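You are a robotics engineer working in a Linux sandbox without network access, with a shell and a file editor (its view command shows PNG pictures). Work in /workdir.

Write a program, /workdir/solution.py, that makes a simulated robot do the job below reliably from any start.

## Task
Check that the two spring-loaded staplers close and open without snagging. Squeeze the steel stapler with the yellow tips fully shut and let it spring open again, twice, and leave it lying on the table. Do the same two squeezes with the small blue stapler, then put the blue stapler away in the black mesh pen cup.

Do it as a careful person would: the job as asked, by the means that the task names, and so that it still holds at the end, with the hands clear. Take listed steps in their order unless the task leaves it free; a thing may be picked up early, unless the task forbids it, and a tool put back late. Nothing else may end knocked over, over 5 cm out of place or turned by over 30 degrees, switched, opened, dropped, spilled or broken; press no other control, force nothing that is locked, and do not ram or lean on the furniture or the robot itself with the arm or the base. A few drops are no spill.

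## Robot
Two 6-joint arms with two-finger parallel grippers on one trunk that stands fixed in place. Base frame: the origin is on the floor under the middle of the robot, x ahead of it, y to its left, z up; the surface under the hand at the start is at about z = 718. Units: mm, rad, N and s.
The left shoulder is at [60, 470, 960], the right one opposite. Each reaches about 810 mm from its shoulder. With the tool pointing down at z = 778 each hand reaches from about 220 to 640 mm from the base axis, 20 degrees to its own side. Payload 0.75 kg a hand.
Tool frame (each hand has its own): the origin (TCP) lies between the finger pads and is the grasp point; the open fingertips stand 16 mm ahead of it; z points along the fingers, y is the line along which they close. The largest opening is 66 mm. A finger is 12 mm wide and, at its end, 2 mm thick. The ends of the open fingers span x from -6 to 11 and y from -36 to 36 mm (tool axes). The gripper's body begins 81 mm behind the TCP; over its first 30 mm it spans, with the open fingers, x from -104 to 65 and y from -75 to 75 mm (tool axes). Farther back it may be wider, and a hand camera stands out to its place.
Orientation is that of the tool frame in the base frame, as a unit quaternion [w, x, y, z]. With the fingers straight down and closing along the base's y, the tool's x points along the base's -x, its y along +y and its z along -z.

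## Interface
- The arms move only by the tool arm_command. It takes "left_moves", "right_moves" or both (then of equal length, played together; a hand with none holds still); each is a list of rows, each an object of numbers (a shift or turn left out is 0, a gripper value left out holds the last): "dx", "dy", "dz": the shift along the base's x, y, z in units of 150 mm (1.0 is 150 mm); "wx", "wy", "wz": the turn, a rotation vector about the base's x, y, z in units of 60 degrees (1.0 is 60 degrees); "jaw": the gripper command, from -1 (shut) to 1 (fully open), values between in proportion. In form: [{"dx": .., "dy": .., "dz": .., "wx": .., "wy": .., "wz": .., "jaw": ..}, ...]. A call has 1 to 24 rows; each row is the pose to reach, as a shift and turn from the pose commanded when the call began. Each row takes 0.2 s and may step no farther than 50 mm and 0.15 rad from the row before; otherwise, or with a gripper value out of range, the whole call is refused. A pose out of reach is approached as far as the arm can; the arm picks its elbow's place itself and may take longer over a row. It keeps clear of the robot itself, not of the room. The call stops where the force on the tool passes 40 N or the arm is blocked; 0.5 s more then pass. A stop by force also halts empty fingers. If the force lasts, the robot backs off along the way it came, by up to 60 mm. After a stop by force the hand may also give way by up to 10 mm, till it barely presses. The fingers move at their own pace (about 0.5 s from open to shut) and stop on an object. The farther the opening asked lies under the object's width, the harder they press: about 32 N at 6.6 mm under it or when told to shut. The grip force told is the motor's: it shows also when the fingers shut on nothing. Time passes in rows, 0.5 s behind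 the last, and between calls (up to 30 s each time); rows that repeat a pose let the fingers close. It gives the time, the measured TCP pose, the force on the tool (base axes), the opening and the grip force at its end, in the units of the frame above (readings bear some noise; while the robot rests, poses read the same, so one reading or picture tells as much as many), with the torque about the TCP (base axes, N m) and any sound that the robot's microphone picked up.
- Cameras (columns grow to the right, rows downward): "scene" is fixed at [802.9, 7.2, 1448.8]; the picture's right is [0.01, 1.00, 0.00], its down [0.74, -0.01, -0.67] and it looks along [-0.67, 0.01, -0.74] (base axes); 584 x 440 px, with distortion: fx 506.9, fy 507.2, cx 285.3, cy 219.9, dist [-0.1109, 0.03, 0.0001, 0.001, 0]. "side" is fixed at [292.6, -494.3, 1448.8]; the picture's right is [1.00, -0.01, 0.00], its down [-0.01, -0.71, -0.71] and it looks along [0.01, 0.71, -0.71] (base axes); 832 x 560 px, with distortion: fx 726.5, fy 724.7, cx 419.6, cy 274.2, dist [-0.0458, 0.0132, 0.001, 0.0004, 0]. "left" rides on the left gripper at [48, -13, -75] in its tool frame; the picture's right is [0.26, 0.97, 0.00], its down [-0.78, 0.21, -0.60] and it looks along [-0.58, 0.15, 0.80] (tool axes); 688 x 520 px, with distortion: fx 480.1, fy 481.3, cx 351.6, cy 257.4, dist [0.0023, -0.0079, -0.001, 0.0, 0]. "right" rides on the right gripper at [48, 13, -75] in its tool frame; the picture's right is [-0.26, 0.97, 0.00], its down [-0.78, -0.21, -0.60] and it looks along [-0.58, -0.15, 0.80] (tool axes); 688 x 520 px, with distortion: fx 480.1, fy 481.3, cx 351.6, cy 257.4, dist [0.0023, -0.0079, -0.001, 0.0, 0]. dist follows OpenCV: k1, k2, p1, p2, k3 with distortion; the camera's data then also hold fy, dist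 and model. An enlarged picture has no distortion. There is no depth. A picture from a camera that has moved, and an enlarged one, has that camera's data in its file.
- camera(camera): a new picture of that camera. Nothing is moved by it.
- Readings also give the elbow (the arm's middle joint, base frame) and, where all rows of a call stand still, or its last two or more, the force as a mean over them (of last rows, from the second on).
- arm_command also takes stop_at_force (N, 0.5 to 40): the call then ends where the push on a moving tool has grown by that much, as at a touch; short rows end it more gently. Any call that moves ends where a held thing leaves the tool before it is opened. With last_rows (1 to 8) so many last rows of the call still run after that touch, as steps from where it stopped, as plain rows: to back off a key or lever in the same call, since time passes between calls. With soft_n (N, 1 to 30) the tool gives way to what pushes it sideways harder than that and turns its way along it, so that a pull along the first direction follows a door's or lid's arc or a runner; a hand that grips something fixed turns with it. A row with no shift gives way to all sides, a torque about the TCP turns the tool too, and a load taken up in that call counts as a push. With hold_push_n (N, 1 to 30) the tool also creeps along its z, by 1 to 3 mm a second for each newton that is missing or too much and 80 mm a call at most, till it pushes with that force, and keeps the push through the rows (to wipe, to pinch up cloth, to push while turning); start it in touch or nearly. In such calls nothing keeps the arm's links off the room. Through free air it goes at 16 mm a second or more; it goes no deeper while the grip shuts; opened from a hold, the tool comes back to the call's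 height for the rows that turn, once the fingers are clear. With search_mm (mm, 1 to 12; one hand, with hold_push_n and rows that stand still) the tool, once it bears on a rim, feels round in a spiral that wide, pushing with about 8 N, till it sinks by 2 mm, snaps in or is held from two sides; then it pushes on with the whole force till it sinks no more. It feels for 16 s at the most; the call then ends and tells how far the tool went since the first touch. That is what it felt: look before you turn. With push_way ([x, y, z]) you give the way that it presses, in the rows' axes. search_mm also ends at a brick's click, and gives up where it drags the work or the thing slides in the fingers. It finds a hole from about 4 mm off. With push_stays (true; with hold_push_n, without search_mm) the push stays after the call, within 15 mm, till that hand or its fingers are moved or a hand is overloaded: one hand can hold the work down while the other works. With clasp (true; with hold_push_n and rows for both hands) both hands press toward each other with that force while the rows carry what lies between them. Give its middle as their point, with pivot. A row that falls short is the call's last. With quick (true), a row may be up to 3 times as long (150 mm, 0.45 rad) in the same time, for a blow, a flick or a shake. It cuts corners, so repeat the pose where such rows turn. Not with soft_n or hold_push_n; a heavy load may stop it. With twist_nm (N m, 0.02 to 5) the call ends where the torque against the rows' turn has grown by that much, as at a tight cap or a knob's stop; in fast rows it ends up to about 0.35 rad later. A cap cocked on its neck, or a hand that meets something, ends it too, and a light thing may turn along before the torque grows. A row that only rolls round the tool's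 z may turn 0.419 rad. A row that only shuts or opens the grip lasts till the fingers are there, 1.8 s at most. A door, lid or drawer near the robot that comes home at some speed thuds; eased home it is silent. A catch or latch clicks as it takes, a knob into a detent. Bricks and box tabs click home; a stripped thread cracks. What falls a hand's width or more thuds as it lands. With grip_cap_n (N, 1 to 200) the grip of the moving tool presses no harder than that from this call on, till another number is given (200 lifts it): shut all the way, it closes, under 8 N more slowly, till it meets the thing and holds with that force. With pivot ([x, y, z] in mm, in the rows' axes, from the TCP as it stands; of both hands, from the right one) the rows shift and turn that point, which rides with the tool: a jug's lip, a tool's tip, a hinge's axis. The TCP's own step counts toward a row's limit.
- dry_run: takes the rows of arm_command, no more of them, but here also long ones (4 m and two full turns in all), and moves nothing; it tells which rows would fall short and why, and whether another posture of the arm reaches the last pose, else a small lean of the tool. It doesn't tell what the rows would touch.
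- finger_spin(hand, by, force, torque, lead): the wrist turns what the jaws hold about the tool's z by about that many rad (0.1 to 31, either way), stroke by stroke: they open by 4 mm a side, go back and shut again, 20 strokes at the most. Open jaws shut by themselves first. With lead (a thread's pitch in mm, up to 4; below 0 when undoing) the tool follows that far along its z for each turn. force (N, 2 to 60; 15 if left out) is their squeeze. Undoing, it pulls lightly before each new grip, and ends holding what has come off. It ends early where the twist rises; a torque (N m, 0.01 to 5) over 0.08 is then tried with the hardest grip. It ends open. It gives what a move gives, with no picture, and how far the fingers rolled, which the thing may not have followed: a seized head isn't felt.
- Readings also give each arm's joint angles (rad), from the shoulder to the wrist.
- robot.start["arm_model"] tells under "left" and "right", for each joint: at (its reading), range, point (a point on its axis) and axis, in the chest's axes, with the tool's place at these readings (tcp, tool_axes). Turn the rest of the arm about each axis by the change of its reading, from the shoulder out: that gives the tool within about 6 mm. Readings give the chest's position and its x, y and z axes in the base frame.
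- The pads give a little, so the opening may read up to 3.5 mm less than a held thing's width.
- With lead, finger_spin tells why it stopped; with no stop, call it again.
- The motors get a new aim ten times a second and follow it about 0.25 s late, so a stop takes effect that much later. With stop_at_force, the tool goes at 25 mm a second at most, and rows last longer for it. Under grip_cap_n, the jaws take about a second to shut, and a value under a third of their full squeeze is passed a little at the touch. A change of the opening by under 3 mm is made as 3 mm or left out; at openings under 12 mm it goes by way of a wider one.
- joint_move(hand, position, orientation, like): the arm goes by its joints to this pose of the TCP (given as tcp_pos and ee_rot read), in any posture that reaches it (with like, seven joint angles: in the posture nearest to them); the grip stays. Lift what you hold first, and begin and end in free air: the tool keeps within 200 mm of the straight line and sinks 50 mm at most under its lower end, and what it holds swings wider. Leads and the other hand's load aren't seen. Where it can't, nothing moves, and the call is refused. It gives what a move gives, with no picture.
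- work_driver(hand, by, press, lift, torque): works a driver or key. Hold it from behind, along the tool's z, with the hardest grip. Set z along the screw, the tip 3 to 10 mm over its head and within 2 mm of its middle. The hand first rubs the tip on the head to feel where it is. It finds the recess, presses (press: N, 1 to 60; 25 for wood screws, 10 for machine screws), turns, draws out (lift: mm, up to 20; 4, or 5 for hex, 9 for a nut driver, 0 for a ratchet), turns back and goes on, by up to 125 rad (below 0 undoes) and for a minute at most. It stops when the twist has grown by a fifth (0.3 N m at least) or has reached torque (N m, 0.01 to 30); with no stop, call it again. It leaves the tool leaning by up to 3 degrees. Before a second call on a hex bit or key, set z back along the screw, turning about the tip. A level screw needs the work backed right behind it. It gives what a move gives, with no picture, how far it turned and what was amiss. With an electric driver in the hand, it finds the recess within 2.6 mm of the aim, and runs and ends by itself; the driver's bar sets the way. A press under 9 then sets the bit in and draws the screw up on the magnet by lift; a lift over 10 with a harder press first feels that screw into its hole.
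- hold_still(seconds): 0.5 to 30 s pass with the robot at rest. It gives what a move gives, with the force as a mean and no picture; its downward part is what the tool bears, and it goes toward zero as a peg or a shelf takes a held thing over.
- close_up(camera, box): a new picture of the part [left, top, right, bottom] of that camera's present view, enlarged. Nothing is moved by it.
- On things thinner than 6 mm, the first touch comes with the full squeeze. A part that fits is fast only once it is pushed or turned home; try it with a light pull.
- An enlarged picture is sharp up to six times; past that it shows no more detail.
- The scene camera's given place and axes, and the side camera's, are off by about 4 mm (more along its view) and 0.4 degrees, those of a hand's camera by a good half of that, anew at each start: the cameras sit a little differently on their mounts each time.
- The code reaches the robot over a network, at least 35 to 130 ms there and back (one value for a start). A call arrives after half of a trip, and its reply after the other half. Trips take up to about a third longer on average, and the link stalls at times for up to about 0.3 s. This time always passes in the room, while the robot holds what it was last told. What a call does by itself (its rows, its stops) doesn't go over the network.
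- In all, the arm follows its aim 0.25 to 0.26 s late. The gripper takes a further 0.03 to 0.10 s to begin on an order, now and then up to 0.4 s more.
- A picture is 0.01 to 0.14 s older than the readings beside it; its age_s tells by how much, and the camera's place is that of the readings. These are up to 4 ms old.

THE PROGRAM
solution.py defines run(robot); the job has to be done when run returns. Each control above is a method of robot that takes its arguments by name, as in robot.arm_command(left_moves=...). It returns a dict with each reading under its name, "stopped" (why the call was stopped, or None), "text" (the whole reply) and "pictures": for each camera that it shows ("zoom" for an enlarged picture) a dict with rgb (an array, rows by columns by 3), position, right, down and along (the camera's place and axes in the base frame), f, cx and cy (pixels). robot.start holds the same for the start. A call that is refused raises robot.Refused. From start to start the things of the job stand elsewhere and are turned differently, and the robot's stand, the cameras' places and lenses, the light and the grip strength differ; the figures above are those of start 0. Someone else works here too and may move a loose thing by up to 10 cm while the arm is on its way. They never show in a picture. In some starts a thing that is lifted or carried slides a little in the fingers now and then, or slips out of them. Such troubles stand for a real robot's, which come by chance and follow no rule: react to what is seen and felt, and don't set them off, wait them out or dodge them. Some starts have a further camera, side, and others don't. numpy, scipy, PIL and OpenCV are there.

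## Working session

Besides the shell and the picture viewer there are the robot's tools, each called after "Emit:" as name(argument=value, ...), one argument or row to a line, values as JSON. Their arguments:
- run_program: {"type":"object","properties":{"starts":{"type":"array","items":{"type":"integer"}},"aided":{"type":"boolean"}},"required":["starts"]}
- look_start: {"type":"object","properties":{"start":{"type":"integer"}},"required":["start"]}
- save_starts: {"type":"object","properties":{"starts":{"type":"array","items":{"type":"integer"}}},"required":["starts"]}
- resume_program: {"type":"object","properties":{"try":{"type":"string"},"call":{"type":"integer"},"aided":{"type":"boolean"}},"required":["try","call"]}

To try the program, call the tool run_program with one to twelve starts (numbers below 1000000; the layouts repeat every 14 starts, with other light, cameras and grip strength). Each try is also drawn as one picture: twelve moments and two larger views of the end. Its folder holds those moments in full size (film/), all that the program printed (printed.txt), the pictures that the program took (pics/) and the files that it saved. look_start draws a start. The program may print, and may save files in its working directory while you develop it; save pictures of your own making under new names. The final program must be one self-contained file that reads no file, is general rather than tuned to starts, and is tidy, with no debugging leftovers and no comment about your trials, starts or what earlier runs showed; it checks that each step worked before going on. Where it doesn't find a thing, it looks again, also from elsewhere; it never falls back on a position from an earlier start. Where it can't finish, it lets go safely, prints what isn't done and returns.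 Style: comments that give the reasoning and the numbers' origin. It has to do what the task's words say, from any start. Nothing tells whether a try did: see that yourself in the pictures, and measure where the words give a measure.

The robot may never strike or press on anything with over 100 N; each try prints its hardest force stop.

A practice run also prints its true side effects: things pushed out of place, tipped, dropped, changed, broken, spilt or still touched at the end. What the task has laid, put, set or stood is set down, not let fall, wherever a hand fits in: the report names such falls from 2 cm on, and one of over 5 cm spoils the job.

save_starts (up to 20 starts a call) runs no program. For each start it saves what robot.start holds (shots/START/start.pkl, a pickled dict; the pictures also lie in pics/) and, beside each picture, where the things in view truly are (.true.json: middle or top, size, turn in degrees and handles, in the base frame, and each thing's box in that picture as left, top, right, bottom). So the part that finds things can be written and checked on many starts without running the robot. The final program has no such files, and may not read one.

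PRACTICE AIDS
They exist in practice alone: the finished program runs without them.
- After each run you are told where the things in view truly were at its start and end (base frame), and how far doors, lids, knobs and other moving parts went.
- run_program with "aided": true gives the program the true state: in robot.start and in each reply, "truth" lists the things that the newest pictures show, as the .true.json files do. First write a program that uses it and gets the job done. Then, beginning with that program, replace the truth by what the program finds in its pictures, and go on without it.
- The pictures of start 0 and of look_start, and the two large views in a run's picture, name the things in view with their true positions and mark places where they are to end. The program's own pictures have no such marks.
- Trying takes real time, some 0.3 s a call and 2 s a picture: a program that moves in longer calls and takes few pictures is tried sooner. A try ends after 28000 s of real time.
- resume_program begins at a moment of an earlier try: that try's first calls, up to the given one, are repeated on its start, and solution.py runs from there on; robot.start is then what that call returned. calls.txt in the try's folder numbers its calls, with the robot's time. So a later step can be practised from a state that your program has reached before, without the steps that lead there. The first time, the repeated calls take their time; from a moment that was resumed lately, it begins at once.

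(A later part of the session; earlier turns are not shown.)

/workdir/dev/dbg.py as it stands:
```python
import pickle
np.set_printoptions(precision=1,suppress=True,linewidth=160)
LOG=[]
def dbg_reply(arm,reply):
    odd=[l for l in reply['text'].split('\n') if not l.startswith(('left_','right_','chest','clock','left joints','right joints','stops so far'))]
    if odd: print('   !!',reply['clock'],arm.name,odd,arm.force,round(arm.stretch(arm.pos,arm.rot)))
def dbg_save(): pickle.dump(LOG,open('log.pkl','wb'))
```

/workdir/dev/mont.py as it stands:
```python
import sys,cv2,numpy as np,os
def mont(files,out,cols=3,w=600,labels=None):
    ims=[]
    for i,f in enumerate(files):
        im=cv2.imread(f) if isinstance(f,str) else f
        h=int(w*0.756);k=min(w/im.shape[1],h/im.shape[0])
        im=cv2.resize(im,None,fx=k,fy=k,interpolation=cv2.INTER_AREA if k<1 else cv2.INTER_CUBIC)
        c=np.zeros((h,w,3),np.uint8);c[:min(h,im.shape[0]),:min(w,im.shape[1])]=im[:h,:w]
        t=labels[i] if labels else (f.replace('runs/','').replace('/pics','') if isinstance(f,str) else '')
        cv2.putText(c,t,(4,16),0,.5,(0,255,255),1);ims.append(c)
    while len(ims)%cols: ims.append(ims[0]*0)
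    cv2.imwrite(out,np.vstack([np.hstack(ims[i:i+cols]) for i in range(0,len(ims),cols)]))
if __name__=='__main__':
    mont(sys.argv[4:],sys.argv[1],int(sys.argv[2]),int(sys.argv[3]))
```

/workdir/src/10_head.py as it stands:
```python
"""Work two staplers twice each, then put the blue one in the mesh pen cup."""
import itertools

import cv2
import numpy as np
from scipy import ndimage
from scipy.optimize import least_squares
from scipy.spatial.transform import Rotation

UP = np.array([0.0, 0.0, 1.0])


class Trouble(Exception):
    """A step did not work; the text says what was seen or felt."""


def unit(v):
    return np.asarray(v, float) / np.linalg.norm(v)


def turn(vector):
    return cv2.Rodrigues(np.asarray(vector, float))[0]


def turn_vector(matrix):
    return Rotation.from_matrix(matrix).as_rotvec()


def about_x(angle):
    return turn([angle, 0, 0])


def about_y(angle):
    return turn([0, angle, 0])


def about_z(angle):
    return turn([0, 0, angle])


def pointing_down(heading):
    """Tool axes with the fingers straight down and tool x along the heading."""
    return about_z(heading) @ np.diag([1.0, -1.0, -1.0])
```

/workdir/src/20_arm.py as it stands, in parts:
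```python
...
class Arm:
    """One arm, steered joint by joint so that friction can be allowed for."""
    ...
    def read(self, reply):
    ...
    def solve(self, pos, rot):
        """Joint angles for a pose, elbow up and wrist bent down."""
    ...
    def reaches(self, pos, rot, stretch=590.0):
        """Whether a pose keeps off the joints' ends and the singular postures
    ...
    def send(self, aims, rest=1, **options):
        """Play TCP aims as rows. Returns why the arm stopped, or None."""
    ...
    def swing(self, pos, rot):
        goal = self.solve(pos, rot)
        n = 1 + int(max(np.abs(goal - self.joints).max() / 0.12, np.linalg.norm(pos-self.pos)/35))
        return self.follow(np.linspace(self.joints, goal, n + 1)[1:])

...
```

Emit:
run_program(
  starts=[18,16],
  aided=true,
)

```text
start 18: the program ran to its end; ended at 207 s after 103 calls; force stops 0; side effects: none; picture: runs/007_start18/film.png
truly, at the start (base frame, mm): steel stapler arm middle [478.0, 141.0, 747.0], turned to -0.0 degrees (shut 0.0, open 13.0); small blue stapler arm middle [306.0, -53.0, 743.0], turned to -0.0 degrees (shut 0.0, open 13.0); small blue stapler middle [306.0, -53.0, 732.0], turned 157.0 degrees; black mesh pen cup middle [570.0, 25.0, 770.0], turned -74.0 degrees; small purple bottle cap middle [402.0, -160.0, 791.0], turned -94.0 degrees; small purple bottle middle [402.0, -160.0, 759.0], turned -94.0 degrees; tiny off-white bottle cap middle [513.0, 123.0, 768.0], turned -94.0 degrees; steel stapler middle [478.0, 141.0, 732.0], turned -94.0 degrees; tiny off-white bottle middle [513.0, 123.0, 747.0], turned -94.0 degrees
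truly, at the end (base frame, mm): steel stapler arm middle [478.0, 141.0, 747.0], turned to -0.0 degrees (shut 0.0, open 13.0); small blue stapler arm middle [306.0, -53.0, 743.0], turned to -0.0 degrees (shut 0.0, open 13.0); small blue stapler middle [306.0, -53.0, 732.0], turned 157.0 degrees; black mesh pen cup middle [570.0, 25.0, 770.0], turned -74.0 degrees; tiny off-white bottle cap middle [513.0, 123.0, 768.0], turned -94.0 degrees; steel stapler middle [478.0, 141.0, 732.0], turned -94.0 degrees; tiny off-white bottle middle [513.0, 123.0, 747.0], turned -94.0 degrees; small purple bottle cap middle [402.0, -160.0, 791.0], turned -94.0 degrees; small purple bottle middle [402.0, -160.0, 759.0], turned -94.0 degrees; white fluted cup middle [592.0, 247.0, 759.0], turned -94.0 degrees; table cutlery drawer middle [472.0, 266.0, 623.0], slid to 0.0 (shut 0.0, open 280.0)
truly, parts that move: steel stapler arm turns from 0 (shut) to 13 (open) degrees: -0 at the start, -0 to -0 on the way, -0 at the end; small blue stapler arm turns from 0 (shut) to 13 (open) degrees: -0 at the start, -0 to -0 on the way, -0 at the end; table cutlery drawer slides from 0 (shut) to 280 (open) mm: 0 at the start, 0 to 0 on the way, 0 at the end
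 530 [ 0.9 -6.1 -7.8] [ 0.2 -0.8 -0.4] [-0.5  0.9 -1. ] [-17.5 -10.4  -0.1] [[-49, -26, -2, -52], [20, 33, 20, 13]]
5 422 [ 2.5 -6.9  2. ] [0.8 0.6 2.2] [-0.8  0.2 -0.1] [-12.4  -7.3  -0.6] [[-22, -9, 42, -10], [18, 7, 47, -1]]
6 373 [0.7 2.7 6.2] [2.  3.2 4.6] [ 3.  -0.3 -0.6] [-7.9 -4.2  0.5] [[-14, -20, -14, -5], [23, -3, -6, -4]]
7 484 [ 0.3  0.8 -3.7] [ 0.3  0.9 -0.9] [ 0.  0. -0.] [-1.9 -0.5 -7.8] [[-17, -25, -7, -5], [20, -3, -7, 12]]
8 432 [ 0.9  0.4 -2.3] [-0.6 -2.6 -1.6] [-1.9 -0.5 -0.6] [14.8 10.   0.3] [[-30, -25, 44, -40], [20, 23, 54, 12]]
9 496 [-4.8  0.6 -3.5] [-0.4  0.4 -4.7] [-1.9  1.1  3.6] [11.6 16.6 -0.6] [[-43, 11, -28, -44], [0, 28, 54, -33]]
10 434 [-2.   2.   4.5] [ 0.6 -3.9 -1.4] [-0.1 -1.8 -1.2] [-7.6 -9.  -1.7] [[-15, -22, -1, 2], [22, -8, 7, 8]]
11 439 [ 0.1 -0.6 -0.5] [ 3.  -3.6 -0.8] [-0.7  0.4  0.8] [ 6.6  6.7 -3. ] [[-23, -12, -25, -14], [15, 1, 7, -8]]
12 581 [-6.1  4.6 -4.9] [-7.1  6.2 -2.3] [-0.2  0.9 -0.8] [-17.1 -18.4  -6.6] [[-23, -20, -25, -14], [13, 1, 26, 7]]
13 411 [ 4.4 -2.1  1.1] [-2.2  1.1 -0.1] [0.2 0.2 0.1] [ 8.6 15.3 -1.9] [[-32, -20, 14, -50], [13, 20, 20, 7]]
14 588 [ 0.9 -3.6  0.2] [ 6.2 -1.3 -8.8] [-0.  -0.4 -1.7] [31.4 11.5 -0.7] [[-41, -9, 14, -12], [10, 8, 31, -6]]
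15 511 [-1.3 -1.3  2.2] [-1.5 -2.  -1.4] [-0.9  0.8  1.8] [2.4 2.8 5.4] [[-37, -9, -18, -20], [8, 10, 31, -19]]
16 546 [-2.5  2.4 -1.1] [2.8 3.4 0.2] [ 1.  -0.5 -0.3] [-15.1 -16.7  -2.5] [[-37, -13, -25, -6], [11, 10, -16, -5]]
17 499 [-3.1 -2.5 -1.3] [-0.5 -0.2 -0.2] [-0.1  0.1  0.4] [17.  13.3 -2.3] [[-44, -13, -25, -44], [11, 21, -13, -5]]
18 474 [ 0.3 -1.1  2. ] [-2.1  0.4 -0.6] [-1.5 -0.6 -0.5] [-11.1 -11.7  -3.3] [[-31, -6, 38, -21], [10, 8, 39, -15]]
19 581 [-0.1  2.3 -0.5] [-1.4  2.   2.8] [1.9 0.5 1.1] [-21.1 -19.9  -4.2] [[-31, -41, 11, -21], [25, 8, 13, 20]]
20 504 [ 0.9  0.3 -0. ] [1.7 1.8 4.2] [ 0.4 -0.6  0.1] [-13.7 -10.4  -3.9] [[-24, -29, 11, -2], [26, -4, 11, 19]]
21 505 [-1.1 -0.1 -8.3] [2.4 3.3 2.9] [ 0.1 -0.9  0.1] [ 0.6  1.1 -7.5] [[-28, -12, 23, -2], [12, -6, 21, 19]]
22 578 [-3.4 -2.7 -0.8] [ 0.6 -0.   0.6] [ 0.1 -0.2  1.2] [-18.1 -17.9  -3.3] [[-28, -16, -17, -8], [12, -6, 21, 5]]
23 550 [-1.   0.9 -4.2] [-0.2 -1.3 -4.9] [ 0.2  0.6 -0.6] [ 4.4  8.7 -5.9] [[-27, -31, 9, 14], [12, -23, 13, 19]]
24 580 [ 0.2 -0.6  2.4] [ 0.7 -1.9  2.7] [-1.6  1.2 -0.2] [10.6 11.  -1. ] [[-60, 49, 6, -60], [-24, 60, 13, -55]]
25 558 [-4.  -2.8 -6.5] [-4.1 -3.4 -6.7] [ 0.9 -0.2  0.9] [-1.8 -5.2 -0.5] [[-29, -33, 11, 9], [6, -21, 22, 11]]

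start 16: the program ran to its end; ended at 211 s after 103 calls; force stops 0; side effects: none; picture: runs/007_start16/film.png
truly, at the start (base frame, mm): steel stapler arm middle [442.0, 63.0, 742.0], turned to -0.0 degrees (shut 0.0, open 13.0); small blue stapler arm middle [352.0, -209.0, 738.0], turned to -0.0 degrees (shut 0.0, open 13.0); small blue stapler middle [353.0, -209.0, 727.0], turned 26.0 degrees; black mesh pen cup middle [501.0, -122.0, 767.0], turned 100.0 degrees; small purple bottle cap middle [415.0, -242.0, 779.0], turned -97.0 degrees; steel stapler middle [442.0, 63.0, 727.0], turned -97.0 degrees; small purple bottle middle [415.0, -242.0, 749.0], turned -97.0 degrees; tiny off-white bottle cap middle [540.0, 35.0, 758.0], turned -97.0 degrees; tiny off-white bottle middle [540.0, 35.0, 739.0], turned -97.0 degrees; kettle base middle [555.0, -420.0, 729.0], turned -97.0 degrees; white fluted cup middle [560.0, 164.0, 753.0], turned -97.0 degrees; teaspoon middle [443.0, -577.0, 723.0], turned -91.0 degrees
truly, at the end (base frame, mm): steel stapler arm middle [442.0, 63.0, 742.0], turned to -0.0 degrees (shut 0.0, open 13.0); small blue stapler arm middle [352.0, -209.0, 738.0], turned to -0.0 degrees (shut 0.0, open 13.0); small blue stapler middle [353.0, -209.0, 727.0], turned 26.0 degrees; black mesh pen cup middle [501.0, -122.0, 767.0], turned 100.0 degrees; steel stapler middle [442.0, 63.0, 727.0], turned -97.0 degrees; tiny off-white bottle cap middle [540.0, 35.0, 758.0], turned -97.0 degrees; tiny off-white bottle middle [540.0, 35.0, 739.0], turned -97.0 degrees; white fluted cup middle [560.0, 164.0, 753.0], turned -97.0 degrees; small purple bottle cap middle [415.0, -242.0, 779.0], turned -97.0 degrees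; small purple bottle middle [415.0, -242.0, 749.0], turned -97.0 degrees
truly, parts that move: steel stapler arm turns from 0 (shut) to 13 (open) degrees: -0 at the start, -0 to -0 on the way, -0 at the end; small blue stapler arm turns from 0 (shut) to 13 (open) degrees: -0 at the start, -0 to -0 on the way, -0 at the end
, -18, -12]]
4 530 [ -3.3  -6.1 -13.4] [ 2.2 -0.8  4.2] [-0.4  0.4 -1.6] [-2.1 -0.5 -7.2] [[-42, 2, -17, -42], [0, 35, 24, -1]]
5 423 [-1.8 -7.2 -4.1] [-4.3 -0.3  0.1] [-0.5  0.6 -0.1] [-11.7  -7.   -1. ] [[-28, -4, 31, -20], [6, 11, 36, -8]]
6 373 [ 3.  -0.   4.2] [-0.4  0.5  2.6] [ 1.7 -0.  -0.1] [-10.   -5.   -1.6] [[-13, -14, 0, -20], [12, -4, 3, 8]]
7 484 [-1.   1.3 -1.8] [-0.4  1.3  0.2] [-0.4 -0.2  0.1] [-7.  -4.3 -5.4] [[-14, -15, 5, -20], [9, -4, 12, 9]]
8 432 [ 4.3  1.3 -3.6] [ 0.3 -1.  -0.9] [-0.4 -0.1 -0.3] [13.2  9.7  1.1] [[-36, -15, 28, -34], [9, 20, 26, 9]]
9 496 [-4.9  1.8 -2.7] [ 0.9  3.1 -2.7] [-0.5  0.3  2.6] [10.6 15.5 -0. ] [[-44, 6, -24, -22], [-3, 23, 26, -17]]
10 434 [-2.7 -0.3  3.1] [ 4.2 -6.6 -2.4] [-1.1 -1.5 -1.2] [-4.9 -4.5  1.1] [[-24, -12, 13, -2], [9, 3, 20, 4]]
11 439 [-3.1  1.4 -0.6] [-1.4  0.6 -0.4] [-0.1  0.1  1.1] [ -8.8 -10.3  -1. ] [[-24, -15, -13, -3], [9, 3, 20, 1]]
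12 581 [-1.7  3.4 -4.6] [-2.6  3.7 -5.7] [-0.7  1.1 -0.1] [11.5 14.2  2.8] [[-50, 26, -13, -25], [-19, 35, 28, -27]]
13 410 [-1.  -6.8  2.3] [-1.2 -0.7  5. ] [-0.4 -1.4  2. ] [2.5 2.7 4.1] [[-35, 15, -5, -38], [-3, 26, 28, -27]]
14 588 [ 2.4 -1.6 -3.5] [ 3.2 -2.8 -8.3] [-1.4  0.5 -1.6] [24.6  8.3  0.9] [[-48, 32, 17, -30], [-19, 33, 22, -33]]
15 511 [-1.7  0.7 -2.3] [-3.4 -5.6  0.2] [-0.8  0.9  1.6] [1.8 1.8 0.5] [[-35, 8, -15, -30], [-5, 11, 22, -6]]
16 546 [-1.6  2.  -2.7] [1.5 2.4 0.8] [ 0.5 -0.7  0.2] [-14.2 -16.3  -3.2] [[-35, -19, -12, 3], [8, 11, -4, 7]]
17 499 [-4.3 -2.7 -3.8] [1.5 1.4 4.9] [ 0.6 -0.4  0.2] [ 0.8 -0.4 -6.6] [[-34, -12, -17, -16], [8, 6, -9, 7]]
18 474 [ 0.9  0.9 -0.5] [-0.1 -1.2 -1.5] [-1.4 -0.9 -0.5] [12.6 13.9  0.8] [[-43, -12, 34, -36], [8, 27, 41, 7]]
19 581 [-1.8  2.2 -0.6] [-0.5  4.  -3.8] [1.4 0.2 0.1] [19.3 17.3  0.3] [[-44, 2, 14, -10], [-4, 12, 19, -4]]
20 504 [-0.8 -1.2  5.7] [-0.3 -1.7  5.3] [ 0.5 -0.6  0.1] [-3.1 -1.7  2.5] [[-25, -5, 14, -1], [11, 1, 22, -2]]
21 505 [-1.  -2.4 -5.5] [ 0.6  0.5 -3.6] [-0.5  0.1 -0. ] [ 3.3  1.8 -4.6] [[-34, -3, 21, -16], [1, 1, 28, -2]]
22 579 [-2.2  1.5 -1.6] [ 0.8 -1.1  0.3] [0.1 0.  0.5] [-19.1 -18.5  -4.7] [[-34, -26, -6, -16], [8, 1, 28, 14]]
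23 550 [-0.9  2.4 -1.1] [-1.5  0.7  3.1] [ 0.2  0.5 -0.4] [ 0.7  2.1 -7. ] [[-35, -16, 13, -4], [8, -2, 20, 1]]
24 580 [-1.3  0.3 -3.5] [ 1.8 -0.9  1.7] [-1.   1.   0.2] [-6.2 -6.3 -6.3] [[-60, 33, -12, -60], [-22, 60, 20, -44]]
25 558 [ 0.2 -2.4 -5.7] [-2.9  0.1 -2.1] [0.8 0.3 0.4] [ -5.1 -18.9  -3. ] [[-47, 2, 8, -20], [-8, 12, 15, -14]]
```

```bash
cd /workdir && sed -n 20,40p runs/007_start18/calls.txt | tr '\n' ';'; cat > /tmp/t2.py <<'E'
def run(robot):
    rng=np.random.default_rng(1)
    L=Arm(robot,'left');R=Arm(robot,'right')
    L.swing(np.array([330,380,1030.]),pointing_down(np.pi))
    k=0
    cam=np.array([48,13,-75.]);view=unit([-.45,-.12,.9])
    def show(t,d):
        q=np.delete(d['right_joint angles'],2)
        print(t,d['clock'],'aim-q',((R.solve(*R.aim)-q)*1000).round().astype(int),'ik-q',((R.joints-q)*1000).round().astype(int),R.rising)
    while k<9:
        yaw=rng.uniform(-np.pi,np.pi);tilt=np.r_[rng.normal(0,.35,2),0]
        rot=turn(tilt)@pointing_down(yaw)@about_y(.3)
        tgt=np.array([rng.uniform(350,520),rng.uniform(-150,80),720])
        pos=tgt-rot@view*rng.uniform(250,380)-rot@cam
        if not R.reaches(pos,rot) or pos[2]<900 or pos[0]<280 or rot[2,2]>-.7: continue
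        print(k,(R.solve(pos,rot)-R.joints).round(2).tolist());k+=1
        R.lead[:]=0
        R.swing(pos,rot);show('swing',R.reply)
        d=robot.hold_still(seconds=1);R.read(d);show(' hold',d)
        R.send([],rest=3);show(' rows',R.reply)
E
cat src/10_head.py src/20_arm.py dev/dbg.py /tmp/t2.py > solution.py
```

```text
20 41.3 s arm_command;21 45.9 s arm_command;22 50.5 s arm_command;23 52.7 s arm_command;24 53.9 s arm_command;25 54.0 s camera;26 56.4 s arm_command;27 57.6 s arm_command;28 57.7 s camera;29 62.3 s arm_command;30 63.1 s arm_command;31 64.3 s arm_command;32 64.4 s camera;33 66.7 s arm_command;34 67.8 s arm_command;35 68.0 s camera;36 72.6 s arm_command;37 73.4 s arm_command;38 74.6 s arm_command;39 74.7 s camera;40 79.3 s arm_command;
```

Emit:
run_program(
  starts=[18],
  aided=true,
)

```text
start 18: the program ran to its end; ended at 87 s after 36 calls; force stops 0; side effects: none; picture: runs/008_start18/film.png
truly, at the start (base frame, mm): steel stapler arm middle [478.0, 141.0, 747.0], turned to -0.0 degrees (shut 0.0, open 13.0); small blue stapler arm middle [306.0, -53.0, 743.0], turned to -0.0 degrees (shut 0.0, open 13.0); small blue stapler middle [306.0, -53.0, 732.0], turned 157.0 degrees; black mesh pen cup middle [570.0, 25.0, 770.0], turned -74.0 degrees; small purple bottle cap middle [402.0, -160.0, 791.0], turned -94.0 degrees; small purple bottle middle [402.0, -160.0, 759.0], turned -94.0 degrees; tiny off-white bottle cap middle [513.0, 123.0, 768.0], turned -94.0 degrees; steel stapler middle [478.0, 141.0, 732.0], turned -94.0 degrees; tiny off-white bottle middle [513.0, 123.0, 747.0], turned -94.0 degrees
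truly, at the end (base frame, mm): steel stapler arm middle [478.0, 141.0, 747.0], turned to -0.0 degrees (shut 0.0, open 13.0); small blue stapler arm middle [306.0, -53.0, 743.0], turned to -0.0 degrees (shut 0.0, open 13.0); small blue stapler middle [306.0, -53.0, 732.0], turned 157.0 degrees; black mesh pen cup middle [570.0, 25.0, 770.0], turned -74.0 degrees; small purple bottle cap middle [402.0, -160.0, 791.0], turned -94.0 degrees; small purple bottle middle [402.0, -160.0, 759.0], turned -94.0 degrees; tiny off-white bottle cap middle [513.0, 123.0, 768.0], turned -94.0 degrees; tiny off-white bottle middle [513.0, 123.0, 747.0], turned -94.0 degrees; kettle base middle [614.0, -336.0, 736.0], turned -94.0 degrees; steel stapler middle [478.0, 141.0, 732.0], turned -94.0 degrees; white fluted cup middle [592.0, 247.0, 759.0], turned -94.0 degrees; small pink-lidded box lid middle [820.0, -121.0, 766.0], turned -122.0 degrees
truly, parts that move: steel stapler arm turns from 0 (shut) to 13 (open) degrees: -0 at the start, -0 to -0 on the way, -0 at the end; small blue stapler arm turns from 0 (shut) to 13 (open) degrees: -0 at the start, -0 to -0 on the way, -0 at the end; table cutlery drawer slides from 0 (shut) to 280 (open) mm: 0 at the start, 0 to 0 on the way, 0 at the end
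 ik-q [ 1 -1 -1 -1  1  0] [0 1 0 1 0 0]
 hold 12.4 aim-q [ -6  -6  19  22 -50 -23] ik-q [ 1 -1 -1 -1  1  0] [0 1 0 1 0 0]
 rows 13.6 aim-q [ -6  -6  19  22 -50 -23] ik-q [ 1 -1 -1 -1  1  0] [0 1 0 1 0 0]
1 [0.3, 0.08, -0.2, 0.35, 0.25, 4.54]
swing 22.8 aim-q [ -2  17 -24  21   8  -9] ik-q [ 1 -1  0 -1 -2  2] [1 1 0 1 1 1]
 hold 24.4 aim-q [ -2  17 -24  21   8  -9] ik-q [ 1 -1  0 -1 -2  2] [1 1 0 1 1 1]
 rows 25.6 aim-q [ -2  17 -24  21   8  -9] ik-q [ 1 -1  0 -1 -2  2] [1 1 0 1 1 1]
2 [0.18, -0.28, 0.54, -0.95, 0.01, -2.79]
swing 32.0 aim-q [  9 -38  20 -23 -25  16] ik-q [ 0 -2  2  1 -1  0] [1 0 1 0 1 0]
 hold 33.6 aim-q [  9 -38  20 -23 -25  16] ik-q [ 0 -2  2  1 -1  0] [1 0 1 0 1 0]
 rows 34.9 aim-q [  9 -38  20 -23 -25  16] ik-q [ 0 -2  2  1 -1  0] [1 0 1 0 1 0]
3 [0.1, -0.08, -0.02, -0.1, -0.43, -1.49]
swing 38.5 aim-q [ -1 -45  13  -2 -44   4] ik-q [ 1  2 -2  3  3  0] [1 0 0 0 0 0]
 hold 40.1 aim-q [ -1 -45  13  -2 -44   4] ik-q [ 1  2 -2  3  3  0] [1 0 0 0 0 0]
 rows 41.3 aim-q [ -1 -45  13  -2 -44   4] ik-q [ 1  2 -2  3  3  0] [1 0 0 0 0 0]
4 [-0.52, 0.21, -0.16, 1.22, 0.34, 3.9]
swing 57.1 aim-q [ -4  23 -31  12  18  -8] ik-q [ 0 -1  0 -1  1  1] [0 1 0 1 1 1]
 hold 58.8 aim-q [ -4  23 -31  12  18  -8] ik-q [ 0 -1  0 -1  1  1] [0 1 0 1 1 1]
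 rows 60.0 aim-q [ -4  23 -31  12  18  -8] ik-q [ 0 -1  0 -1  1  1] [0 1 0 1 1 1]
5 [0.03, -0.38, 0.55, -0.04, -0.52, 0.72]
swing 62.4 aim-q [ -5 -25   7  38  -9 -37] ik-q [ 0  0 -1 -2  1  1] [1 0 1 0 0 1]
 hold 64.0 aim-q [ -5 -25   7  38  -9 -37] ik-q [ 0 -1 -1 -2  1  1] [1 0 1 0 0 1]
 rows 65.2 aim-q [ -5 -25   7  38  -9 -37] ik-q [ 0 -1 -1 -2  1  1] [1 0 1 0 0 1]
6 [-0.16, -0.21, 0.23, 0.12, 0.33, -2.18]
swing 70.6 aim-q [  4 -12  -6  -7   0   0] ik-q [-1  0  0 -1  1  1] [0 0 1 1 1 0]
 hold 72.2 aim-q [  4 -12  -6  -7   0   0] ik-q [-1  0  0 -1  1  1] [0 0 1 1 1 0]
 rows 73.4 aim-q [  4 -12  -6  -7   0   0] ik-q [-1  0  0 -1  1  1] [0 0 1 1 1 0]
7 [0.15, 0.24, -0.53, -0.38, 0.06, 0.62]
swing 75.6 aim-q [  7  18 -21  -5   8   5] ik-q [ 2 -1  0 -2  0  4] [1 1 0 0 1 1]
 hold 77.2 aim-q [  7  18 -21  -5   8   5] ik-q [ 2 -1  1 -2  0  4] [1 1 0 0 1 1]
 rows 78.4 aim-q [  7  18 -21  -5   8   5] ik-q [ 2 -1  1 -2  0  4] [1 1 0 0 1 1]
8 [0.07, -0.18, 0.24, -0.02, -0.5, 2.18]
swing 83.8 aim-q [ -6 -32  20  44 -33 -41] ik-q [ 0 -1 -2 -2  1  4] [1 0 1 0 0 1]
 hold 85.4 aim-q [ -6 -32  20  44 -33 -41] ik-q [ 0 -1 -2 -2  1  4] [1 0 1 0 0 1]
 rows 86.6 aim-q [ -6 -32  20  44 -33 -41] ik-q [ 0 -1 -2 -2  1  4] [1 0 1 0 0 1]
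```

```bash
cd /workdir && python3 - <<'E'
s=open('/tmp/t2.py').read()
s=s[:s.index("        d=robot.hold_still")]+'''        p,r=R.aim
        R.send([(p+[0,0,.3*(i%2)],r@about_z(.002*(i%2))) for i in range(11)],rest=1);show(' wigg',R.reply)
        R.send([(p+[0,0,5*min(i,10-i)],r) for i in range(1,11)],rest=1);show(' updn',R.reply)
'''
open('/tmp/t2.py','w').write(s.replace(",'ik-q',((R.joints-q)*1000).round().astype(int)",",q.round(2).tolist()"))
E
cat src/10_head.py src/20_arm.py dev/dbg.py /tmp/t2.py > solution.py
```

```text
(no output)
```

Emit:
run_program(
  starts=[18],
  aided=true,
)

```text
start 18: the program ran to its end; ended at 114 s after 36 calls; force stops 0; side effects: none; picture: runs/009_start18/film.png
truly, at the start (base frame, mm): steel stapler arm middle [478.0, 141.0, 747.0], turned to -0.0 degrees (shut 0.0, open 13.0); small blue stapler arm middle [306.0, -53.0, 743.0], turned to -0.0 degrees (shut 0.0, open 13.0); small blue stapler middle [306.0, -53.0, 732.0], turned 157.0 degrees; black mesh pen cup middle [570.0, 25.0, 770.0], turned -74.0 degrees; small purple bottle cap middle [402.0, -160.0, 791.0], turned -94.0 degrees; small purple bottle middle [402.0, -160.0, 759.0], turned -94.0 degrees; tiny off-white bottle cap middle [513.0, 123.0, 768.0], turned -94.0 degrees; steel stapler middle [478.0, 141.0, 732.0], turned -94.0 degrees; tiny off-white bottle middle [513.0, 123.0, 747.0], turned -94.0 degrees
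truly, at the end (base frame, mm): steel stapler arm middle [478.0, 141.0, 747.0], turned to -0.0 degrees (shut 0.0, open 13.0); small blue stapler arm middle [306.0, -53.0, 743.0], turned to -0.0 degrees (shut 0.0, open 13.0); small blue stapler middle [306.0, -53.0, 732.0], turned 157.0 degrees; black mesh pen cup middle [570.0, 25.0, 770.0], turned -74.0 degrees; small purple bottle cap middle [402.0, -160.0, 791.0], turned -94.0 degrees; small purple bottle middle [402.0, -160.0, 759.0], turned -94.0 degrees; tiny off-white bottle cap middle [513.0, 123.0, 768.0], turned -94.0 degrees; tiny off-white bottle middle [513.0, 123.0, 747.0], turned -94.0 degrees; kettle base middle [614.0, -336.0, 736.0], turned -94.0 degrees; steel stapler middle [478.0, 141.0, 732.0], turned -94.0 degrees; white fluted cup middle [592.0, 247.0, 759.0], turned -94.0 degrees
truly, parts that move: steel stapler arm turns from 0 (shut) to 13 (open) degrees: -0 at the start, -0 to -0 on the way, -0 at the end; small blue stapler arm turns from 0 (shut) to 13 (open) degrees: -0 at the start, -0 to -0 on the way, -0 at the end; table cutlery drawer slides from 0 (shut) to 280 (open) mm: 0 at the start, 0 to 0 on the way, 0 at the end
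.8, 0.74, 0.89, 0.51, 1.36, 1.83] [1 1 0 1 1 1]
 wigg 29.0 aim-q [ -4  17 -25  23  12  -9] [0.8, 0.75, 0.89, 0.5, 1.37, 1.83] [1 1 0 1 1 1]
 updn 31.8 aim-q [ -4  17 -15  26   5 -16] [0.8, 0.75, 0.88, 0.5, 1.38, 1.83] [1 1 0 1 1 1]
2 [0.17, -0.28, 0.55, -0.95, -0.0, -2.8]
swing 38.2 aim-q [  9 -39  22 -24 -29  19] [0.97, 0.5, 1.4, -0.42, 1.4, -0.98] [1 0 1 0 0 0]
 wigg 41.2 aim-q [  9 -39  22 -24 -29  19] [0.97, 0.5, 1.4, -0.42, 1.4, -0.98] [1 0 1 0 0 0]
 updn 44.0 aim-q [  8 -20  23 -24 -34  24] [0.97, 0.48, 1.4, -0.42, 1.41, -0.98] [1 0 1 0 0 0]
3 [0.1, -0.07, -0.01, -0.1, -0.44, -1.49]
swing 47.6 aim-q [ -3 -45  15  -2 -42   6] [1.07, 0.46, 1.37, -0.52, 1.01, -2.48] [1 0 0 0 0 0]
 wigg 50.6 aim-q [ -3 -45  15  -2 -42   6] [1.07, 0.46, 1.37, -0.52, 1.01, -2.48] [1 0 0 0 0 0]
 updn 53.4 aim-q [ -3 -31  31  -6 -51  14] [1.07, 0.45, 1.35, -0.51, 1.02, -2.48] [1 0 0 0 0 0]
4 [-0.52, 0.22, -0.14, 1.22, 0.33, 3.91]
swing 69.4 aim-q [ -4  18 -22  18   9  -4] [0.55, 0.65, 1.23, 0.69, 1.35, 1.43] [0 1 0 1 1 1]
 wigg 72.4 aim-q [ -4  18 -22  18   9  -6] [0.55, 0.65, 1.23, 0.69, 1.35, 1.43] [0 1 0 1 1 1]
 updn 75.2 aim-q [ -4  18 -17  16  11 -11] [0.55, 0.65, 1.23, 0.69, 1.35, 1.44] [0 1 0 1 1 1]
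5 [0.03, -0.38, 0.57, -0.03, -0.53, 0.72]
swing 77.8 aim-q [ -5 -21   7  44 -11 -42] [0.59, 0.29, 1.79, 0.61, 0.83, 2.2] [1 0 1 0 0 1]
 wigg 80.8 aim-q [ -5 -21   7  44 -11 -42] [0.59, 0.29, 1.79, 0.61, 0.83, 2.2] [1 0 1 0 0 1]
 updn 83.6 aim-q [ -7  10   9  47 -13 -49] [0.59, 0.26, 1.78, 0.61, 0.83, 2.21] [1 0 1 0 0 1]
6 [-0.16, -0.17, 0.23, 0.13, 0.33, -2.19]
swing 89.0 aim-q [  6 -12  -6 -10  -4   6] [0.43, 0.1, 2.02, 0.75, 1.17, 0.01] [0 0 1 1 1 0]
 wigg 92.0 aim-q [  6 -12  -6 -10  -4   6] [0.43, 0.1, 2.02, 0.75, 1.17, 0.01] [0 0 1 1 1 0]
 updn 94.8 aim-q [  8  22  -6  -8 -11   4] [0.42, 0.06, 2.02, 0.74, 1.18, 0.01] [0 0 1 1 1 0]
7 [0.15, 0.27, -0.53, -0.38, 0.05, 0.62]
swing 97.0 aim-q [  7  18 -23  -8   6   6] [0.56, 0.32, 1.51, 0.38, 1.22, 0.63] [1 1 0 0 1 1]
 wigg 100.0 aim-q [  7  18 -23  -8   6   6] [0.56, 0.32, 1.51, 0.38, 1.22, 0.63] [1 1 0 0 1 1]
 updn 102.8 aim-q [  7  18 -11  -5   2   3] [0.56, 0.32, 1.5, 0.37, 1.22, 0.63] [1 1 0 0 1 1]
8 [0.07, -0.18, 0.25, -0.02, -0.5, 2.18]
swing 108.3 aim-q [ -5 -32  22  44 -37 -37] [0.64, 0.18, 1.73, 0.31, 0.76, 2.85] [1 0 1 0 0 1]
 wigg 111.3 aim-q [ -5 -32  22  44 -37 -37] [0.64, 0.18, 1.73, 0.31, 0.76, 2.85] [1 0 1 0 0 1]
 updn 114.1 aim-q [ -6 -11  24  49 -37 -44] [0.64, 0.15, 1.72, 0.3, 0.76, 2.86] [1 0 1 0 0 1]
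```

```bash
cd /workdir && python3 - <<'E'
s=open('/tmp/t2.py').read()
s=s[:s.index("        p,r=R.aim")]
s=s.replace("    k=0\n","""    k=0
    print(robot.start['right_ee_rot'])
    p=R.pos+[0,-30,0];d=robot.joint_move(hand='right',position=p.tolist(),orientation=[0,0,1,0],like=robot.start['right_joint angles']);R.read(d);R.aim=p,pointing_down(np.pi);print(R.pos-p,d['clock'],d['right_ee_rot']);dbg_reply(R,d)
""",1).replace("print(k,(R.solve(pos,rot)-R.joints).round(2).tolist());","").replace('k<9','k<16')
open('/tmp/t2.py','w').write(s)
E
cat src/10_head.py src/20_arm.py dev/dbg.py /tmp/t2.py > solution.py
```

```text
(no output)
```

Emit:
run_program(
  starts=[18],
  aided=true,
)

```text
start 18: the program ran to its end; ended at 127 s after 35 calls; force stops 0; side effects: none; picture: runs/010_start18/film.png
truly, at the start (base frame, mm): steel stapler arm middle [478.0, 141.0, 747.0], turned to -0.0 degrees (shut 0.0, open 13.0); small blue stapler arm middle [306.0, -53.0, 743.0], turned to -0.0 degrees (shut 0.0, open 13.0); small blue stapler middle [306.0, -53.0, 732.0], turned 157.0 degrees; black mesh pen cup middle [570.0, 25.0, 770.0], turned -74.0 degrees; small purple bottle cap middle [402.0, -160.0, 791.0], turned -94.0 degrees; small purple bottle middle [402.0, -160.0, 759.0], turned -94.0 degrees; tiny off-white bottle cap middle [513.0, 123.0, 768.0], turned -94.0 degrees; steel stapler middle [478.0, 141.0, 732.0], turned -94.0 degrees; tiny off-white bottle middle [513.0, 123.0, 747.0], turned -94.0 degrees
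truly, at the end (base frame, mm): steel stapler arm middle [478.0, 141.0, 747.0], turned to -0.0 degrees (shut 0.0, open 13.0); small blue stapler arm middle [306.0, -53.0, 743.0], turned to -0.0 degrees (shut 0.0, open 13.0); small blue stapler middle [306.0, -53.0, 732.0], turned 157.0 degrees; black mesh pen cup middle [570.0, 25.0, 770.0], turned -74.0 degrees; small purple bottle cap middle [402.0, -160.0, 791.0], turned -94.0 degrees; small purple bottle middle [402.0, -160.0, 759.0], turned -94.0 degrees; tiny off-white bottle cap middle [513.0, 123.0, 768.0], turned -94.0 degrees; tiny off-white bottle middle [513.0, 123.0, 747.0], turned -94.0 degrees; steel stapler middle [478.0, 141.0, 732.0], turned -94.0 degrees; kettle base middle [614.0, -336.0, 736.0], turned -94.0 degrees; white fluted cup middle [592.0, 247.0, 759.0], turned -94.0 degrees
truly, parts that move: steel stapler arm turns from 0 (shut) to 13 (open) degrees: -0 at the start, -0 to -0 on the way, -0 at the end; small blue stapler arm turns from 0 (shut) to 13 (open) degrees: -0 at the start, -0 to -0 on the way, -0 at the end; table cutlery drawer slides from 0 (shut) to 280 (open) mm: 0 at the start, 0 to 0 on the way, 0 at the end
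[-0.003, -0.001, 1.0, -0.005]
[  1.3   4.9 -13.5] 3.8 [-0.01, -0.002, 1.0, -0.016]
swing 11.8 aim-q [ -2  -3 -13   2   4   0] [0.5, 0.68, 1.09, 0.2, 1.08, -2.74] [0 1 0 1 0 0]
swing 21.0 aim-q [ 3 -9 -6  3 -2  3] [0.8, 0.77, 0.87, 0.52, 1.38, 1.82] [1 1 0 1 1 1]
swing 27.4 aim-q [  4 -43  -1  -5   2  -2] [0.97, 0.51, 1.42, -0.44, 1.37, -0.96] [1 0 1 0 0 0]
swing 31.0 aim-q [  3 -47 -15  -6  -2  -5] [1.07, 0.47, 1.4, -0.51, 0.97, -2.47] [1 0 0 0 0 0]
swing 46.7 aim-q [ -2  -3 -13   4   5   3] [0.55, 0.67, 1.22, 0.7, 1.35, 1.42] [0 1 0 1 1 1]
swing 49.1 aim-q [  2 -42   2   4  -6   8] [0.58, 0.31, 1.79, 0.65, 0.83, 2.15] [1 0 1 0 0 1]
swing 53.8 aim-q [ -3 -33   2   6   2  -8] [0.44, 0.12, 2.01, 0.73, 1.16, 0.02] [0 0 1 1 1 0]
swing 56.0 aim-q [  0  -1 -14   0  -1  -1] [0.57, 0.34, 1.5, 0.37, 1.23, 0.63] [1 1 0 0 1 1]
swing 61.4 aim-q [  2 -40  -1  -1  -4  10] [0.63, 0.18, 1.75, 0.35, 0.72, 2.8] [1 0 1 0 0 1]
swing 73.0 aim-q [  2   1 -18  -1   5  -5] [0.98, 0.44, 1.44, -0.41, 1.25, -1.14] [1 1 0 0 1 0]
swing 81.4 aim-q [ -4 -37  -3   7   0   4] [0.86, 0.25, 1.74, 0.38, 1.03, 0.83] [0 0 1 1 0 1]
swing 84.2 aim-q [ -2 -19 -10   1   0  -3] [0.82, 0.26, 1.73, -0.0, 1.05, -0.19] [0 0 0 0 1 0]
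swing 88.8 aim-q [  3  -4 -17   4   2   5] [0.84, 0.72, 0.79, 0.43, 1.31, 1.95] [1 1 0 1 1 1]
swing 99.0 aim-q [  2 -39  -1   1  -4  -7] [1.0, 0.21, 1.85, -0.39, 0.62, -2.82] [1 0 1 0 0 0]
swing 114.8 aim-q [ -3  -2 -20   7   5   5] [0.37, 0.94, 0.71, 0.65, 1.44, 2.37] [0 1 0 1 1 1]
swing 127.1 aim-q [  5 -41  -7  -4   4  -4] [0.99, 0.53, 1.34, -0.22, 1.51, -0.59] [1 0 1 0 1 0]
```

```bash
cd /workdir && cat > src/30_view.py <<'E'
# --------------------------------------------------------------------------
# Pictures
# --------------------------------------------------------------------------

class View:
    """A picture without lens distortion, and the pose of its camera."""

    def __init__(self, picture):
        self.lens = np.array([[picture["f"], 0, picture["cx"]],
                              [0, picture.get("fy", picture["f"]), picture["cy"]],
                              [0, 0, 1]], float)
        self.rgb = np.ascontiguousarray(picture["rgb"], np.uint8)
        if "dist" in picture:
            self.rgb = cv2.undistort(self.rgb, self.lens, np.array(picture["dist"], float))
        self.pos = np.array(picture["position"], float)
        axes = np.array([picture["right"], picture["down"], picture["along"]], float)
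        self.rot = Rotation.from_matrix(axes.T).as_matrix()

    def project(self, points):
        v = (points - self.pos) @ self.rot @ self.lens.T
        return v[..., :2] / np.maximum(v[..., 2:], 1.0)

    def rays(self, pixels):
        pixels = np.asarray(pixels, float)
        v = np.concatenate([pixels, np.ones_like(pixels[..., :1])], -1)
        return v @ np.linalg.inv(self.lens).T @ self.rot.T

    def at_height(self, pixels, z):
        rays = self.rays(pixels)
        return self.pos + rays * (z - self.pos[2]) / np.minimum(rays[..., 2:], -1e-3)
E
cat > /tmp/r.py <<'E'
import sys;sys.path.insert(0,'dev')
exec(open('src/10_head.py').read());exec(open('src/30_view.py').read())
import pickle
from mont import mont
Lg=pickle.load(open('runs/007_start18/log.pkl','rb'));Z=722
gx,gy=np.meshgrid(np.arange(200,700.),np.arange(-330,330.),indexing='ij')
G=np.stack([gx,gy,gx*0+Z],-1)
ims=[];i2=[]
for a,d in [Lg[i] for i in (0,2,3,4)]:
    v=View(list(d['pictures'].values())[0])
    im=cv2.remap(v.rgb[:,:,::-1],v.project(G).astype(np.float32),None,cv2.INTER_LINEAR);ims.append(im)
    g=np.log(im.mean(2)+5);h=cv2.GaussianBlur(g,(0,0),1.2)-cv2.GaussianBlur(g,(0,0),6)
    h=h/np.sqrt(cv2.GaussianBlur(h*h,(0,0),8)+1e-5)
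    i2.append(cv2.cvtColor(np.clip(128+50*h,0,255).astype(np.uint8),cv2.COLOR_GRAY2BGR))
mont(ims+i2,'dev/m1.png',4,480)
E
python3 /tmp/r.py
```

```text
(no output)
```

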